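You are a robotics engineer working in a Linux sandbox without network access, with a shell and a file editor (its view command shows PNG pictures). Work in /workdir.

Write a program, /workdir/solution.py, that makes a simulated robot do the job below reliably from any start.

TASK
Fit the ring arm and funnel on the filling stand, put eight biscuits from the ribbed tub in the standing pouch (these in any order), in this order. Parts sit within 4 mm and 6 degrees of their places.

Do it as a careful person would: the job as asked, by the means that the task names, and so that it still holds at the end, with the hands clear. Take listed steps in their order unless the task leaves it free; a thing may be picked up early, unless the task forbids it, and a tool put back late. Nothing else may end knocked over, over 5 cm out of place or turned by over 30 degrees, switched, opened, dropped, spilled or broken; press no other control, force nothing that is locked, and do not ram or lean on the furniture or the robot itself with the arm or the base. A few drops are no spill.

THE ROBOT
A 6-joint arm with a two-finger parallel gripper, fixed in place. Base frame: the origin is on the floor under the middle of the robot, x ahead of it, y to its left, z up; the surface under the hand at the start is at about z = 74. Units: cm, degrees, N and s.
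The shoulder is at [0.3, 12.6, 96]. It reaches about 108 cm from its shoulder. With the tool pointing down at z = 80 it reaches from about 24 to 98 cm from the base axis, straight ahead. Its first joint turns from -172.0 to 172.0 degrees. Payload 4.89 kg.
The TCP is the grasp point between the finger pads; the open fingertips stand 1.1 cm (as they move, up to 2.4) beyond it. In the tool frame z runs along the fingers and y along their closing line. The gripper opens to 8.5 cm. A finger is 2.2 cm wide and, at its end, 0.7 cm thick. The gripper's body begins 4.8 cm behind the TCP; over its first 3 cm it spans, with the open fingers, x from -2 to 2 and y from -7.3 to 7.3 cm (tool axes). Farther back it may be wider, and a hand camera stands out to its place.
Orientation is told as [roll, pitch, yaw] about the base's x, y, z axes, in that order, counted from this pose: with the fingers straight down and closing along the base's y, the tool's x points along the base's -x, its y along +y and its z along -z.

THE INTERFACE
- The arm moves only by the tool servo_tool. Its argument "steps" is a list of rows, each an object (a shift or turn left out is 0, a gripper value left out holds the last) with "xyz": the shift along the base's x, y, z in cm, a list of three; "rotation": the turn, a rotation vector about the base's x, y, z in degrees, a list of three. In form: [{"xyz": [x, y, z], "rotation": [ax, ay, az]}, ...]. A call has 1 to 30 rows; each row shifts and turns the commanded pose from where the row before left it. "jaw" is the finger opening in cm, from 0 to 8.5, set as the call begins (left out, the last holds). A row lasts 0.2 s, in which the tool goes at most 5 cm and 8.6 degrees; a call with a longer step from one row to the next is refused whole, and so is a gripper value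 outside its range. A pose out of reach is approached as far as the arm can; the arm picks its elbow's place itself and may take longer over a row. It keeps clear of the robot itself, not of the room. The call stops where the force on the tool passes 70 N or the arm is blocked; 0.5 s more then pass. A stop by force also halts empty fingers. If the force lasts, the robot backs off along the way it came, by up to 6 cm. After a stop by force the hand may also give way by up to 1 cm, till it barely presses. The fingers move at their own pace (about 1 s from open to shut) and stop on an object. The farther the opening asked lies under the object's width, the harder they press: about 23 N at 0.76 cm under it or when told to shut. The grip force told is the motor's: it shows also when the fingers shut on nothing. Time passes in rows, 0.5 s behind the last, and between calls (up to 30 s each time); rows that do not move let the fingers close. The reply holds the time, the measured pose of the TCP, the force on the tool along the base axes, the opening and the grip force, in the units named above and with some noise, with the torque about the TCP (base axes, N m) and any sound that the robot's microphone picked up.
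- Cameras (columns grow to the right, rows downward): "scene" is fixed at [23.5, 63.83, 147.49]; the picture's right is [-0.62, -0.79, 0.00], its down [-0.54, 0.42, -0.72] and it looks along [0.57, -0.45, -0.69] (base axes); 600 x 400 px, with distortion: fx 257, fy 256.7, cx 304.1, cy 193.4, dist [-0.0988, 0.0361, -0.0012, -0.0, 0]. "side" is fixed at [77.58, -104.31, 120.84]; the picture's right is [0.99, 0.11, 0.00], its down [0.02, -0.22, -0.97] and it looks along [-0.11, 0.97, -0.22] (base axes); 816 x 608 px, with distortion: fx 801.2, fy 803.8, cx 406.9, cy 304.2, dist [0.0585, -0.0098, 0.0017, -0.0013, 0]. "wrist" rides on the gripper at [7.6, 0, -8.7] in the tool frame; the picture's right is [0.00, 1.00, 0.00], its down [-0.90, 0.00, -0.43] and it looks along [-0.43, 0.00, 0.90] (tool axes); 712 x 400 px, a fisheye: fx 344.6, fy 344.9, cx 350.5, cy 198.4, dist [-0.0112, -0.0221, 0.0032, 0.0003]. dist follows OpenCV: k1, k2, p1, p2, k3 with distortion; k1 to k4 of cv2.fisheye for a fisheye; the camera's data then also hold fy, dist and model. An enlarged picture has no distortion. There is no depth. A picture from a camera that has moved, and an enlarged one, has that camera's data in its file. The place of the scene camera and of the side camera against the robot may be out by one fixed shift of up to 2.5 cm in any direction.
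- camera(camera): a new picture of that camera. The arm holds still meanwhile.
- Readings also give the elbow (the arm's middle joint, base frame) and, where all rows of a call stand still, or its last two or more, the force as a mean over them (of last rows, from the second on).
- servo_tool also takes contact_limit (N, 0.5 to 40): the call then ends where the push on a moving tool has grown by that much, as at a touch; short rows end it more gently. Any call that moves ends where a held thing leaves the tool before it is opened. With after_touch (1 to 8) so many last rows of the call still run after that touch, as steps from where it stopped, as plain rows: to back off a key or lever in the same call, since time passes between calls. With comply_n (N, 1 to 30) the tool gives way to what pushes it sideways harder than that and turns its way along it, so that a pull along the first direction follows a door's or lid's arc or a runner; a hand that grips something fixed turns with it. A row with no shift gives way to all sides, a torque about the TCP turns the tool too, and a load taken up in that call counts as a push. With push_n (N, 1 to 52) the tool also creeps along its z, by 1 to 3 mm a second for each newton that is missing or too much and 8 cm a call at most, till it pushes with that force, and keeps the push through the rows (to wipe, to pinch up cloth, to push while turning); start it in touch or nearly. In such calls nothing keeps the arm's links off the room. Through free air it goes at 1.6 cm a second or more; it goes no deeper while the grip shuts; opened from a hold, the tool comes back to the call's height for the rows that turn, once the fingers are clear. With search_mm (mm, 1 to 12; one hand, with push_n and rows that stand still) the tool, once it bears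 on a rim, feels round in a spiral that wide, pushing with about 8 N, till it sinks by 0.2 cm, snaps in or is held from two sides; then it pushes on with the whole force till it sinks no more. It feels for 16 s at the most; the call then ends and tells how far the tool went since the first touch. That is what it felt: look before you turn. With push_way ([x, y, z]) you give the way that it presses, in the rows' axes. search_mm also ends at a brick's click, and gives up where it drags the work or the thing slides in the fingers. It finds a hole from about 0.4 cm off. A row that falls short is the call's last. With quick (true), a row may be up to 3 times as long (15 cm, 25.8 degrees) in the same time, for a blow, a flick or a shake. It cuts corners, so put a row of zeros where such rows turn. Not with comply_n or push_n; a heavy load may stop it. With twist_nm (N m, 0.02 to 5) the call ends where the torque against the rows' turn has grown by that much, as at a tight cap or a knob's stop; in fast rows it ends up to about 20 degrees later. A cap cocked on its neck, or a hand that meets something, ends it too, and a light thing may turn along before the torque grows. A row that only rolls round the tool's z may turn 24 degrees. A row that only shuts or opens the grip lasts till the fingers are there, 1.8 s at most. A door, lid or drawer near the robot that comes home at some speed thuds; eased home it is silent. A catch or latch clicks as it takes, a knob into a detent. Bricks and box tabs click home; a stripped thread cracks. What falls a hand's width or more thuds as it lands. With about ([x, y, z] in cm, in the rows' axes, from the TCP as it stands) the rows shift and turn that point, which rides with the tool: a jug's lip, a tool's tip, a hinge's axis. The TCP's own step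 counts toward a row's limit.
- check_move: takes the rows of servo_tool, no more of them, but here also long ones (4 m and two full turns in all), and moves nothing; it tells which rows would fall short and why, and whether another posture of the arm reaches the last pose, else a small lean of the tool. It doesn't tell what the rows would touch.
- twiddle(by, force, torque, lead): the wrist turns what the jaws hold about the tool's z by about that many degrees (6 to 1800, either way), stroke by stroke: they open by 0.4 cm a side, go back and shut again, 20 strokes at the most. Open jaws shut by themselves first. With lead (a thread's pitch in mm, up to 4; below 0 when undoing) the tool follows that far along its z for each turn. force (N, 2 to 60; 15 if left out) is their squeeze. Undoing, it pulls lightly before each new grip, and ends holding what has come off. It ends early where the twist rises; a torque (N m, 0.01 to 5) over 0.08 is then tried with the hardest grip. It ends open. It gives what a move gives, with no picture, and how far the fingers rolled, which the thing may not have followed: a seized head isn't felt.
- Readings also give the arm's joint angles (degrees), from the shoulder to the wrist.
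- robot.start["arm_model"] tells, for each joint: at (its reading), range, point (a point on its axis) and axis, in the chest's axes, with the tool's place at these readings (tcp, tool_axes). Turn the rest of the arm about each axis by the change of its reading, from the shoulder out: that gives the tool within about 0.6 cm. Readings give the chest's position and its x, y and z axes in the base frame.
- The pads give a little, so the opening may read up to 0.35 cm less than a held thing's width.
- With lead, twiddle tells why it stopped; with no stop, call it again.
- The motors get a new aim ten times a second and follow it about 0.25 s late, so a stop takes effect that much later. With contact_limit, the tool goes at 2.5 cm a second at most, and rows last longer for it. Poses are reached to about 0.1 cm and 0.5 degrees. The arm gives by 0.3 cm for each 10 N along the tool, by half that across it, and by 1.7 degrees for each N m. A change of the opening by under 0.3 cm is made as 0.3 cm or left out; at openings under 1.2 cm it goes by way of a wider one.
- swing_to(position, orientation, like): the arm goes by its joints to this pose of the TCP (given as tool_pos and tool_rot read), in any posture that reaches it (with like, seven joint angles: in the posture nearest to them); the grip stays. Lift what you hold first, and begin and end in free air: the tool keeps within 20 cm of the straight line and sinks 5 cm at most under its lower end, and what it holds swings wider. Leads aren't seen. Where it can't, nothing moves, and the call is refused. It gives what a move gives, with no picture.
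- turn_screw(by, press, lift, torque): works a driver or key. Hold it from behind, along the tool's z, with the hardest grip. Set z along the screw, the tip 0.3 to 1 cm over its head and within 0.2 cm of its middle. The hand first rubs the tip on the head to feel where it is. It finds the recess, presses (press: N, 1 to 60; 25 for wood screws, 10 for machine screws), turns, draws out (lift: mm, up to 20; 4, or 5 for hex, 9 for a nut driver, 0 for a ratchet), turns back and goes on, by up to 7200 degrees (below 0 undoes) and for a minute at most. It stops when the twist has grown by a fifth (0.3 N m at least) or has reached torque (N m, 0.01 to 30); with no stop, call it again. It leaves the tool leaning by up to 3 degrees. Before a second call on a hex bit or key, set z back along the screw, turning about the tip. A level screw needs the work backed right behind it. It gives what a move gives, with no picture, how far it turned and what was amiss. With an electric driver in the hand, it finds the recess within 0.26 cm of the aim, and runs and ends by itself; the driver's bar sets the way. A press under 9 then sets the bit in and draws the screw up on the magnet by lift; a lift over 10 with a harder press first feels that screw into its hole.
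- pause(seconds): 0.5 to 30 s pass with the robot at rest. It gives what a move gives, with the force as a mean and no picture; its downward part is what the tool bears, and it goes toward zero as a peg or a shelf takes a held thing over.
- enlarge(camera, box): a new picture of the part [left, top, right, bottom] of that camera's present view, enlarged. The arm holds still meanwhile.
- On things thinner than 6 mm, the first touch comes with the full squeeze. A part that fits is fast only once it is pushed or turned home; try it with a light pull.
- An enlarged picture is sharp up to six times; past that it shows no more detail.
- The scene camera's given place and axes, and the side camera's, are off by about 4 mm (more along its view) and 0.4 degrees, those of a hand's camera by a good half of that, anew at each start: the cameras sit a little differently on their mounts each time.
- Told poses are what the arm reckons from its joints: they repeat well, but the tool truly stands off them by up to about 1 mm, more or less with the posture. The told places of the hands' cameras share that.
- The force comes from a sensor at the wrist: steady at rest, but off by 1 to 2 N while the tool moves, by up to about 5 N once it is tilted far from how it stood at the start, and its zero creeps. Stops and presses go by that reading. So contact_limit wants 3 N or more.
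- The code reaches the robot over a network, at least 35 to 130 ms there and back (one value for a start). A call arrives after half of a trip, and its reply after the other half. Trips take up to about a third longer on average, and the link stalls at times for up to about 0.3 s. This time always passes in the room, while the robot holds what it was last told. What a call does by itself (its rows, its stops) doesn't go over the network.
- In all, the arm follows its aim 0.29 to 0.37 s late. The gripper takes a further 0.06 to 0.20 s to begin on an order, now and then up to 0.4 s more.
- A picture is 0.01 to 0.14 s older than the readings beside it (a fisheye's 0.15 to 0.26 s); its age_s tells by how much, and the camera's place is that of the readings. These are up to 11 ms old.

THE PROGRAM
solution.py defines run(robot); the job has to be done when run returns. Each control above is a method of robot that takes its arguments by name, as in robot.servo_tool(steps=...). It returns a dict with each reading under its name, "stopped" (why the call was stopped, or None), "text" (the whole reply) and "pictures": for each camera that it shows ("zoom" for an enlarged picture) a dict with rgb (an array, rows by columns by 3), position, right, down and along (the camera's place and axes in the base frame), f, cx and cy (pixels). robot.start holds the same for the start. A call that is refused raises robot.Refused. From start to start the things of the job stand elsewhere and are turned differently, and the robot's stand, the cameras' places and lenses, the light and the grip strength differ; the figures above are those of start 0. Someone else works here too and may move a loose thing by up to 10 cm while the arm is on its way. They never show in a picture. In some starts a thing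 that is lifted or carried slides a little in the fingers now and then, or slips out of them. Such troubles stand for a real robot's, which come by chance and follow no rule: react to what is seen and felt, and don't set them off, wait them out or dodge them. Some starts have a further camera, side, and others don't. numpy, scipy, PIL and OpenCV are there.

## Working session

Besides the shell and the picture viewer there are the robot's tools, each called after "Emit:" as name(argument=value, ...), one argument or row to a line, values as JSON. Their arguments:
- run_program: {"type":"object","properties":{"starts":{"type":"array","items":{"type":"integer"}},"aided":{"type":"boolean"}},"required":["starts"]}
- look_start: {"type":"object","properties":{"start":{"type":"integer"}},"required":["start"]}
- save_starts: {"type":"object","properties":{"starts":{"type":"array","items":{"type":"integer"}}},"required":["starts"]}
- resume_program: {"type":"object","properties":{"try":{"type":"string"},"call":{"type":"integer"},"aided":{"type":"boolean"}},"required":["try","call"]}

Start 0 reads:
clock: 0.0
tool_pos: [37.37, 29.1, 114.07]
tool_rot: [0.0, 0.0, 0.0]
contact_force: [0.0, 0.0, 0.0]
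wrist_torque: [0.0, 0.0, 0.0]
grip_width: 8.51
finger_force: 0.1
joint angles: [24.6, -11.6, 0.0, 100.7, 89.0, 90.0, 24.6]
elbow: [-2.08, -2.9, 137.59]
chest position: [-0.0, 0.01, 95.99]
chest axes: [[1.0, 0.0, 0.0], [0.0, 1.0, 0.0], [0.0, 0.0, 1.0]]
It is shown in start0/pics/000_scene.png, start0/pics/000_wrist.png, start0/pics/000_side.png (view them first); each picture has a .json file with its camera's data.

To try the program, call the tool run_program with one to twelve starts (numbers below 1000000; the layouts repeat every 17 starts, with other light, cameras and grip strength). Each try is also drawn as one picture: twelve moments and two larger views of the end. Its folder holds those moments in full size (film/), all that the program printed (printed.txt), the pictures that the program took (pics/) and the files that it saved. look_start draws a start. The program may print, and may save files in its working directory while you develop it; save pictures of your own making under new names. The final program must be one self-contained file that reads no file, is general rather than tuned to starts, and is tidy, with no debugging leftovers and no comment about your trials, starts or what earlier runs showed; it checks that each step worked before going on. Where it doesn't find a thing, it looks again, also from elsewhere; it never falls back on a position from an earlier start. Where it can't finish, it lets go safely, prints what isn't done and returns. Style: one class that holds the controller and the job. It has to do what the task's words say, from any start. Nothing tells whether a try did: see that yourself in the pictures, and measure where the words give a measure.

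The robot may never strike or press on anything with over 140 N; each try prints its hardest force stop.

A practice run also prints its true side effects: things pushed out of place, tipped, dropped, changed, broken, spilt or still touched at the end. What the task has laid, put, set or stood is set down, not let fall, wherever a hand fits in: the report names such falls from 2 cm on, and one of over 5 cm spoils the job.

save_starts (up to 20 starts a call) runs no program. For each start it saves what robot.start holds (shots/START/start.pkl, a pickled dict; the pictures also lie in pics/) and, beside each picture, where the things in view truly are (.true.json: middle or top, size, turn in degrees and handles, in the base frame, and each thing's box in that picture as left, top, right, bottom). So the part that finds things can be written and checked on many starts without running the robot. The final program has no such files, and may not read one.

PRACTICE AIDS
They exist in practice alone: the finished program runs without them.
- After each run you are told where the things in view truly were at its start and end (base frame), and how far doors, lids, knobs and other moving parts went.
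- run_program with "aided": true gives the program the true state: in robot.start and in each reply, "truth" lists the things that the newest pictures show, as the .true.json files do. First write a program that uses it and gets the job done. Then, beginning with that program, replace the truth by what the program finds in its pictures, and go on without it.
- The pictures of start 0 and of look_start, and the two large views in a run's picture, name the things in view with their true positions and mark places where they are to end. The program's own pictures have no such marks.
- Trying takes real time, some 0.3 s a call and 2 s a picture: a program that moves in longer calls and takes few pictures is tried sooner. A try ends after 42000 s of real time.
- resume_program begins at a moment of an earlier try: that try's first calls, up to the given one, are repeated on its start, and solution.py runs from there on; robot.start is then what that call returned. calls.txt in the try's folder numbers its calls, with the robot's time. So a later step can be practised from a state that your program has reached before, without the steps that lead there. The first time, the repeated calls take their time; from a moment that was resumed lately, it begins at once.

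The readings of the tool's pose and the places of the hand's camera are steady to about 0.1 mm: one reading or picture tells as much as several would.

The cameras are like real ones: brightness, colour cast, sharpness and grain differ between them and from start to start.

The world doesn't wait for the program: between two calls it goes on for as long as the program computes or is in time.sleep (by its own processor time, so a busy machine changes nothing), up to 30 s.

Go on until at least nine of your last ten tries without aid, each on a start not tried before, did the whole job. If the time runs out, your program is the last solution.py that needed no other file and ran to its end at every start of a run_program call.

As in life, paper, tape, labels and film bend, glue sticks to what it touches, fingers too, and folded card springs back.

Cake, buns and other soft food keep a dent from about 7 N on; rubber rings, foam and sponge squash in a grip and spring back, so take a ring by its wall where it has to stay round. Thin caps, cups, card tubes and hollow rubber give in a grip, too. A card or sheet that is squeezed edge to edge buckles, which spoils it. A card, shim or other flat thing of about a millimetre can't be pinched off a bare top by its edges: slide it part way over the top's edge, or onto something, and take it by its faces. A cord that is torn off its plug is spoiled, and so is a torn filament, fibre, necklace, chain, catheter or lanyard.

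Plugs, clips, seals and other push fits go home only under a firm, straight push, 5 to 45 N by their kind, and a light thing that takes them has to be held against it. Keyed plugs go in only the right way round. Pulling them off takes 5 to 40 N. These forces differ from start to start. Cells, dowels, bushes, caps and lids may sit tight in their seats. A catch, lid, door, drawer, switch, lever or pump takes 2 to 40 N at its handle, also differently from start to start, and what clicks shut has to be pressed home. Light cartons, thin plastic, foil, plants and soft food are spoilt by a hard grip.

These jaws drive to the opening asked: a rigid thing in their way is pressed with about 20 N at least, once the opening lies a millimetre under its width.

```bash
cd /workdir; ls -laR . | head -50; cat start0/pics/*.json; nproc; free -g; python3 -c "import cv2, scipy, numpy; print(cv2.__version__, scipy.__version__, numpy.__version__)"
```

```text
.:
total 16
drwxr-xr-x  4 agent agent 4096 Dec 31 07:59 .
drwxr-xr-x 22 root  root  4096 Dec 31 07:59 ..
drwxr-xr-x  2 agent agent 4096 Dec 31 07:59 pics
drwxr-xr-x  3 agent agent 4096 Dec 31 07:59 start0

./pics:
total 8
drwxr-xr-x 2 agent agent 4096 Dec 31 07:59 .
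drwxr-xr-x 4 agent agent 4096 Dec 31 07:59 ..

./start0:
total 12
drwxr-xr-x 3 agent agent 4096 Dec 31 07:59 .
drwxr-xr-x 4 agent agent 4096 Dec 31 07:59 ..
drwxr-xr-x 2 agent agent 4096 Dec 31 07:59 pics

./start0/pics:
total 1376
drwxr-xr-x 2 agent agent   4096 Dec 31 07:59 .
drwxr-xr-x 3 agent agent   4096 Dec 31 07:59 ..
-rw-r--r-- 1 agent agent    273 Jan  1  1970 000_scene.json
-rw-r--r-- 1 agent agent 329757 Jan  1  1970 000_scene.png
-rw-r--r-- 1 agent agent    274 Jan  1  1970 000_side.json
-rw-r--r-- 1 agent agent 650056 Jan  1  1970 000_side.png
-rw-r--r-- 1 agent agent    271 Jan  1  1970 000_wrist.json
-rw-r--r-- 1 agent agent 405152 Jan  1  1970 000_wrist.png
{"position": [23.5, 63.83, 147.49], "right": [-0.6168, -0.7871, 0.0], "down": [-0.5422, 0.4249, -0.7249], "along": [0.5706, -0.4471, -0.6889], "f": 257.0, "cx": 304.1, "cy": 193.4, "fy": 256.7, "dist": [-0.0988, 0.0361, -0.0012, -0.0, 0], "model": "radial", "age_s": 0.035}{"position": [77.58, -104.31, 120.84], "right": [0.9938, 0.1113, 0.0], "down": [0.0247, -0.2207, -0.975], "along": [-0.1085, 0.969, -0.2221], "f": 801.2, "cx": 406.9, "cy": 304.2, "fy": 803.8, "dist": [0.0585, -0.0098, 0.0017, -0.0013, 0], "model": "radial", "age_s": 0.046}{"position": [29.76, 29.13, 122.74], "right": [-0.001, 1.0, -0.0006], "down": [0.9027, 0.0012, 0.4302], "along": [0.4302, -0.0001, -0.9027], "f": 344.6, "cx": 350.5, "cy": 198.4, "fy": 344.9, "dist": [-0.0112, -0.0221, 0.0032, 0.0003], "model": "fisheye", "age_s": 0.178}2
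               total        used        free      shared  buff/cache   available
Mem:               3           0           3           0           0           3
Swap:              0           0           0
4.12.0 1.16.1 2.3.5
```

View /workdir/start0/pics/000_scene.png

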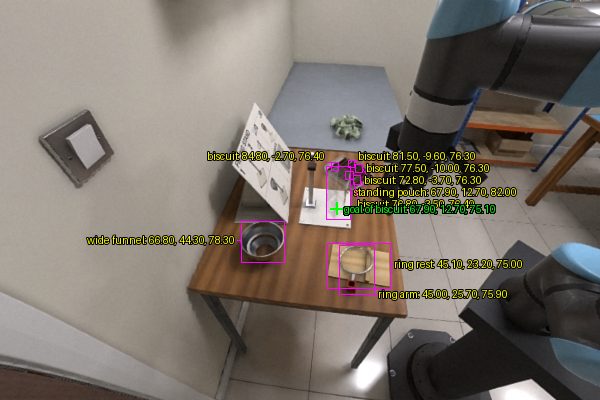

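View /workdir/start0/pics/000_wrist.png

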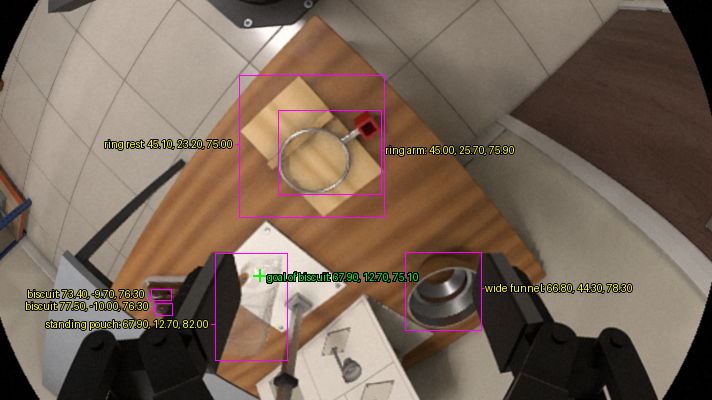

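View /workdir/start0/pics/000_side.png

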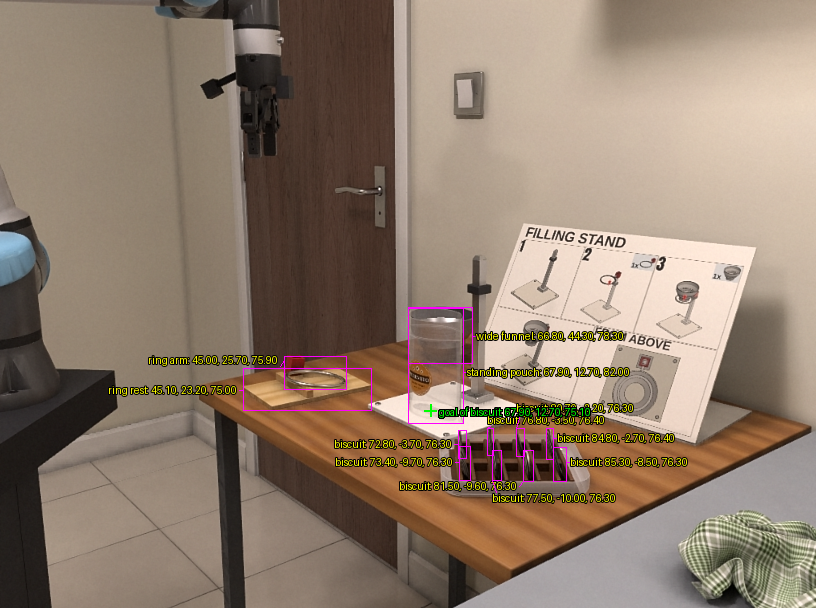

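Emit:
save_starts(
  starts=[0,1,2,3,4,5,6,7,8,9,10,11,12,13,14,15,16],
)

```text
shots/0: start.pkl, pics/000_scene.true.json, pics/000_wrist.true.json, pics/000_side.true.json
shots/1: start.pkl, pics/000_scene.true.json, pics/000_wrist.true.json, pics/000_side.true.json
shots/2: start.pkl, pics/000_scene.true.json, pics/000_wrist.true.json, pics/000_side.true.json
shots/3: start.pkl, pics/000_scene.true.json, pics/000_wrist.true.json, pics/000_side.true.json
shots/4: start.pkl, pics/000_scene.true.json, pics/000_wrist.true.json, pics/000_side.true.json
shots/5: start.pkl, pics/000_scene.true.json, pics/000_wrist.true.json, pics/000_side.true.json
shots/6: start.pkl, pics/000_scene.true.json, pics/000_wrist.true.json, pics/000_side.true.json
shots/7: start.pkl, pics/000_scene.true.json, pics/000_wrist.true.json, pics/000_side.true.json
shots/8: start.pkl, pics/000_scene.true.json, pics/000_wrist.true.json, pics/000_side.true.json
shots/9: start.pkl, pics/000_scene.true.json, pics/000_wrist.true.json, pics/000_side.true.json
shots/10: start.pkl, pics/000_scene.true.json, pics/000_wrist.true.json, pics/000_side.true.json
shots/11: start.pkl, pics/000_scene.true.json, pics/000_wrist.true.json, pics/000_side.true.json
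shots/12: start.pkl, pics/000_scene.true.json, pics/000_wrist.true.json, pics/000_side.true.json
shots/13: start.pkl, pics/000_scene.true.json, pics/000_wrist.true.json, pics/000_side.true.json
shots/14: start.pkl, pics/000_scene.true.json, pics/000_wrist.true.json, pics/000_side.true.json
shots/15: start.pkl, pics/000_scene.true.json, pics/000_wrist.true.json, pics/000_side.true.json
shots/16: start.pkl, pics/000_scene.true.json, pics/000_wrist.true.json, pics/000_side.true.json
```

```bash
cd /workdir; ls -R shots/0; for c in scene wrist side; do cat shots/0/pics/000_$c.true.json; echo; done; python3 -c "
import pickle
d=pickle.load(open('shots/0/start.pkl','rb'))
for k,v in d.items():
    if k=='pictures':
        for c,p in v.items(): print(c,{a:(b if a!='rgb' else b.shape) for a,b in p.items()})
    else: print(k,v)
"
```

```text
shots/0:
pics
start.pkl

shots/0/pics:
000_scene.json
000_scene.png
000_scene.true.json
000_side.json
000_side.png
000_side.true.json
000_wrist.json
000_wrist.png
000_wrist.true.json
{"time_s": 0.0, "things": [{"name": "ring arm", "centre": [45.0, 25.7, 75.9], "size": [10.6, 15.8, 3.2], "yaw": 36.0, "tilt": 9, "foot_top_z": [73.4, 78.4], "box": [339, 245, 374, 294]}, {"name": "wide funnel", "centre": [66.8, 44.3, 78.3], "size": [12.8, 12.8, 8.6], "yaw": -45.0, "tilt": 0, "foot_top_z": [74.0, 82.6], "box": [241, 221, 284, 262]}, {"name": "biscuit", "centre": [84.8, -2.7, 76.4], "size": [4.8, 4.3, 0.8], "yaw": -83.0, "tilt": 100, "foot_top_z": [74.1, 78.8], "box": [331, 162, 338, 170]}, {"name": "standing pouch", "centre": [67.9, 12.7, 82.0], "corners": [[65.1, 10.0, 90.3], [72.1, 8.5, 74.8], [70.6, 15.5, 90.3], [63.6, 17.0, 74.8]], "top_z": 90.3, "box": [326, 166, 350, 219]}, {"name": "biscuit", "centre": [81.5, -9.6, 76.3], "size": [4.6,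 4.0, 0.8], "yaw": -83.0, "tilt": 100, "foot_top_z": [74.1, 78.5], "box": [348, 160, 354, 167]}, {"name": "biscuit", "centre": [76.8, -3.5, 76.4], "size": [4.8, 4.3, 0.8], "yaw": -83.0, "tilt": 100, "foot_top_z": [74.1, 78.8], "box": [345, 171, 353, 179]}, {"name": "biscuit", "centre": [85.3, -8.5, 76.3], "size": [4.2, 4.5, 0.7], "yaw": -94.0, "tilt": 108, "foot_top_z": [73.5, 79.1]}, {"name": "biscuit", "centre": [77.5, -10.0, 76.3], "size": [4.6, 4.0, 0.8], "yaw": -83.0, "tilt": 100, "foot_top_z": [74.1, 78.5], "box": [355, 164, 362, 172]}, {"name": "biscuit", "centre": [73.4, -9.7, 76.3], "size": [4.2, 4.5, 0.7], "yaw": -94.0, "tilt": 108, "foot_top_z": [73.5, 79.1]}, {"name": "biscuit", "centre": [80.7, -2.2, 76.3], "size": [4.2, 4.5, 0.7], "yaw": -93.0, "tilt": 108, "foot_top_z": [73.5, 79.1]}, {"name": "biscuit", "centre": [72.8, -3.7, 76.3], "size": [4.6, 4.0, 0.8], "yaw": -83.0, "tilt": 100, "foot_top_z": [74.1, 78.5], "box": [353, 175, 360, 184]}, {"name": "ring rest", "centre": [45.1, 23.2, 75.0], "size": [12.0, 18.5, 2.1], "yaw": -50.0, "tilt": 0, "foot_top_z": [74.0, 76.1], "box": [327, 243, 390, 288]}]}
{"time_s": 0.0, "things": [{"name": "ring arm", "centre": [45.0, 25.7, 75.9], "size": [10.6, 15.8, 3.2], "yaw": 36.0, "tilt": 9, "foot_top_z": [73.4, 78.4], "box": [278, 110, 381, 194]}, {"name": "wide funnel", "centre": [66.8, 44.3, 78.3], "size": [12.8, 12.8, 8.6], "yaw": -45.0, "tilt": 0, "foot_top_z": [74.0, 82.6], "box": [405, 252, 481, 330]}, {"name": "biscuit", "centre": [84.8, -2.7, 76.4], "size": [4.8, 4.3, 0.8], "yaw": -83.0, "tilt": 100, "foot_top_z": [74.1, 78.8]}, {"name": "standing pouch", "centre": [67.9, 12.7, 82.0], "corners": [[65.1, 10.0, 90.3], [72.1, 8.5, 74.8], [70.6, 15.5, 90.3], [63.6, 17.0, 74.8]], "top_z": 90.3, "box": [215, 253, 287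, 360]}, {"name": "biscuit", "centre": [81.5, -9.6, 76.3], "size": [4.6, 4.0, 0.8], "yaw": -83.0, "tilt": 100, "foot_top_z": [74.1, 78.5]}, {"name": "biscuit", "centre": [76.8, -3.5, 76.4], "size": [4.8, 4.3, 0.8], "yaw": -83.0, "tilt": 100, "foot_top_z": [74.1, 78.8]}, {"name": "biscuit", "centre": [85.3, -8.5, 76.3], "size": [4.2, 4.5, 0.7], "yaw": -94.0, "tilt": 108, "foot_top_z": [73.5, 79.1]}, {"name": "biscuit", "centre": [77.5, -10.0, 76.3], "size": [4.6, 4.0, 0.8], "yaw": -83.0, "tilt": 100, "foot_top_z": [74.1, 78.5], "box": [155, 303, 172, 315]}, {"name": "biscuit", "centre": [73.4, -9.7, 76.3], "size": [4.2, 4.5, 0.7], "yaw": -94.0, "tilt": 108, "foot_top_z": [73.5, 79.1], "box": [151, 289, 171, 300]}, {"name": "biscuit", "centre": [80.7, -2.2, 76.3], "size": [4.2, 4.5, 0.7], "yaw": -93.0, "tilt": 108, "foot_top_z": [73.5, 79.1]}, {"name": "biscuit", "centre": [72.8, -3.7, 76.3], "size": [4.6, 4.0, 0.8], "yaw": -83.0, "tilt": 100, "foot_top_z": [74.1, 78.5]}, {"name": "ring rest", "centre": [45.1, 23.2, 75.0], "size": [12.0, 18.5, 2.1], "yaw": -50.0, "tilt": 0, "foot_top_z": [74.0, 76.1], "box": [239, 75, 384, 217]}]}
{"time_s": 0.0, "things": [{"name": "ring arm", "centre": [45.0, 25.7, 75.9], "size": [10.6, 15.8, 3.2], "yaw": 36.0, "tilt": 9, "foot_top_z": [73.4, 78.4], "box": [284, 356, 346, 389]}, {"name": "wide funnel", "centre": [66.8, 44.3, 78.3], "size": [12.8, 12.8, 8.6], "yaw": -45.0, "tilt": 0, "foot_top_z": [74.0, 82.6], "box": [408, 307, 472, 363]}, {"name": "biscuit", "centre": [84.8, -2.7, 76.4], "size": [4.8, 4.3, 0.8], "yaw": -83.0, "tilt": 100, "foot_top_z": [74.1, 78.8], "box": [546, 428, 553, 459]}, {"name": "standing pouch", "centre": [67.9, 12.7, 82.0], "corners": [[65.1, 10.0, 90.3], [72.1, 8.5, 74.8], [70.6, 15.5, 90.3], [63.6, 17.0, 74.8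]], "top_z": 90.3, "box": [408, 308, 463, 423]}, {"name": "biscuit", "centre": [81.5, -9.6, 76.3], "size": [4.6, 4.0, 0.8], "yaw": -83.0, "tilt": 100, "foot_top_z": [74.1, 78.5], "box": [523, 450, 533, 481]}, {"name": "biscuit", "centre": [76.8, -3.5, 76.4], "size": [4.8, 4.3, 0.8], "yaw": -83.0, "tilt": 100, "foot_top_z": [74.1, 78.8], "box": [487, 428, 493, 455]}, {"name": "biscuit", "centre": [85.3, -8.5, 76.3], "size": [4.2, 4.5, 0.7], "yaw": -94.0, "tilt": 108, "foot_top_z": [73.5, 79.1], "box": [553, 447, 566, 481]}, {"name": "biscuit", "centre": [77.5, -10.0, 76.3], "size": [4.6, 4.0, 0.8], "yaw": -83.0, "tilt": 100, "foot_top_z": [74.1, 78.5], "box": [492, 450, 501, 480]}, {"name": "biscuit", "centre": [73.4, -9.7, 76.3], "size": [4.2, 4.5, 0.7], "yaw": -94.0, "tilt": 108, "foot_top_z": [73.5, 79.1], "box": [459, 446, 470, 480]}, {"name": "biscuit", "centre": [80.7, -2.2, 76.3], "size": [4.2, 4.5, 0.7], "yaw": -93.0, "tilt": 108, "foot_top_z": [73.5, 79.1], "box": [516, 428, 524, 456]}, {"name": "biscuit", "centre": [72.8, -3.7, 76.3], "size": [4.6, 4.0, 0.8], "yaw": -83.0, "tilt": 100, "foot_top_z": [74.1, 78.5], "box": [458, 430, 466, 458]}, {"name": "ring rest", "centre": [45.1, 23.2, 75.0], "size": [12.0, 18.5, 2.1], "yaw": -50.0, "tilt": 0, "foot_top_z": [74.0, 76.1], "box": [243, 368, 371, 410]}]}
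stopped None
text clock: 0.0
tool_pos: [37.37, 29.1, 114.07]
tool_rot: [0.0, 0.0, 0.0]
contact_force: [0.0, 0.0, 0.0]
wrist_torque: [0.0, 0.0, 0.0]
grip_width: 8.51
finger_force: 0.1
joint angles: [24.6, -11.6, 0.0, 100.7, 89.0, 90.0, 24.6]
elbow: [-2.08, -2.9, 137.59]
chest position: [-0.0, 0.01, 95.99]
chest axes: [[1.0, 0.0, 0.0], [0.0, 1.0, 0.0], [0.0, 0.0, 1.0]]
clock 0.0
tool_pos [37.37, 29.1, 114.07]
tool_rot [0.0, 0.0, 0.0]
contact_force [0.0, 0.0, 0.0]
wrist_torque [0.0, 0.0, 0.0]
grip_width 8.51
finger_force 0.1
joint angles [24.6, -11.6, 0.0, 100.7, 89.0, 90.0, 24.6]
elbow [-2.08, -2.9, 137.59]
chest position [-0.0, 0.01, 95.99]
chest axes [[1.0, 0.0, 0.0], [0.0, 1.0, 0.0], [0.0, 0.0, 1.0]]
scene {'position': array([ 23.5 ,  63.83, 147.49]), 'right': array([-0.6168, -0.7871,  0.    ]), 'down': array([-0.5422,  0.4249, -0.7249]), 'along': array([ 0.5706, -0.4471, -0.6889]), 'f': 257.0, 'cx': 304.1, 'cy': 193.4, 'fy': 256.7, 'dist': array([-0.0988,  0.0361, -0.0012, -0.    ,  0.    ]), 'model': 'radial', 'age_s': 0.035, 'rgb': (400, 600, 3)}
wrist {'position': array([ 29.76,  29.13, 122.74]), 'right': array([-1.e-03,  1.e+00, -6.e-04]), 'down': array([0.9027, 0.0012, 0.4302]), 'along': array([ 4.302e-01, -1.000e-04, -9.027e-01]), 'f': 344.6, 'cx': 350.5, 'cy': 198.4, 'fy': 344.9, 'dist': array([-0.0112, -0.0221,  0.0032,  0.0003]), 'model': 'fisheye', 'age_s': 0.178, 'rgb': (400, 712, 3)}
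side {'position': array([  77.58, -104.31,  120.84]), 'right': array([0.9938, 0.1113, 0.    ]), 'down': array([ 0.0247, -0.2207, -0.975 ]), 'along': array([-0.1085,  0.969 , -0.2221]), 'f': 801.2, 'cx': 406.9, 'cy': 304.2, 'fy': 803.8, 'dist': array([ 0.0585, -0.0098,  0.0017, -0.0013,  0.    ]), 'model': 'radial', 'age_s': 0.046, 'rgb': (608, 816, 3)}
arm_model {'at': [24.63, -11.6, 0.0, 100.65, 89.04, 90.02, 24.58], 'range': [[-170.0, 170.0], [-95.0, 112.0], [0.0, 0.0], [2.0, 164.0], [-66.0, 273.0], [-170.0, 170.0], [-175.0, 175.0]], 'point': [[6.0, 0.0, 0.0], [0.25, 12.54, 0.0], [0.25, 12.54, 0.0], [-2.06, -2.92, 41.63], [33.57, 13.41, 42.28], [28.28, 24.95, 42.28], [37.37, 29.12, 32.27]], 'axis': [[0.0, 0.0, 1.0], [-0.4167, 0.909, 0.0], [0.0, 0.0, 0.0], [-0.4167, 0.909, 0.0], [0.4167, -0.909, 0.0], [-0.909, -0.4167, 0.0003], [-0.0001, -0.0005, -1.0]], 'slides': [False, False, False, False, False, False, False], 'tcp': [37.37, 29.11, 18.07], 'tool_axes': [[-1.0, -0.0009, 0.0001], [-0.0009, 1.0, -0.0005], [-0.0001, -0.0005, -1.0]]}
```

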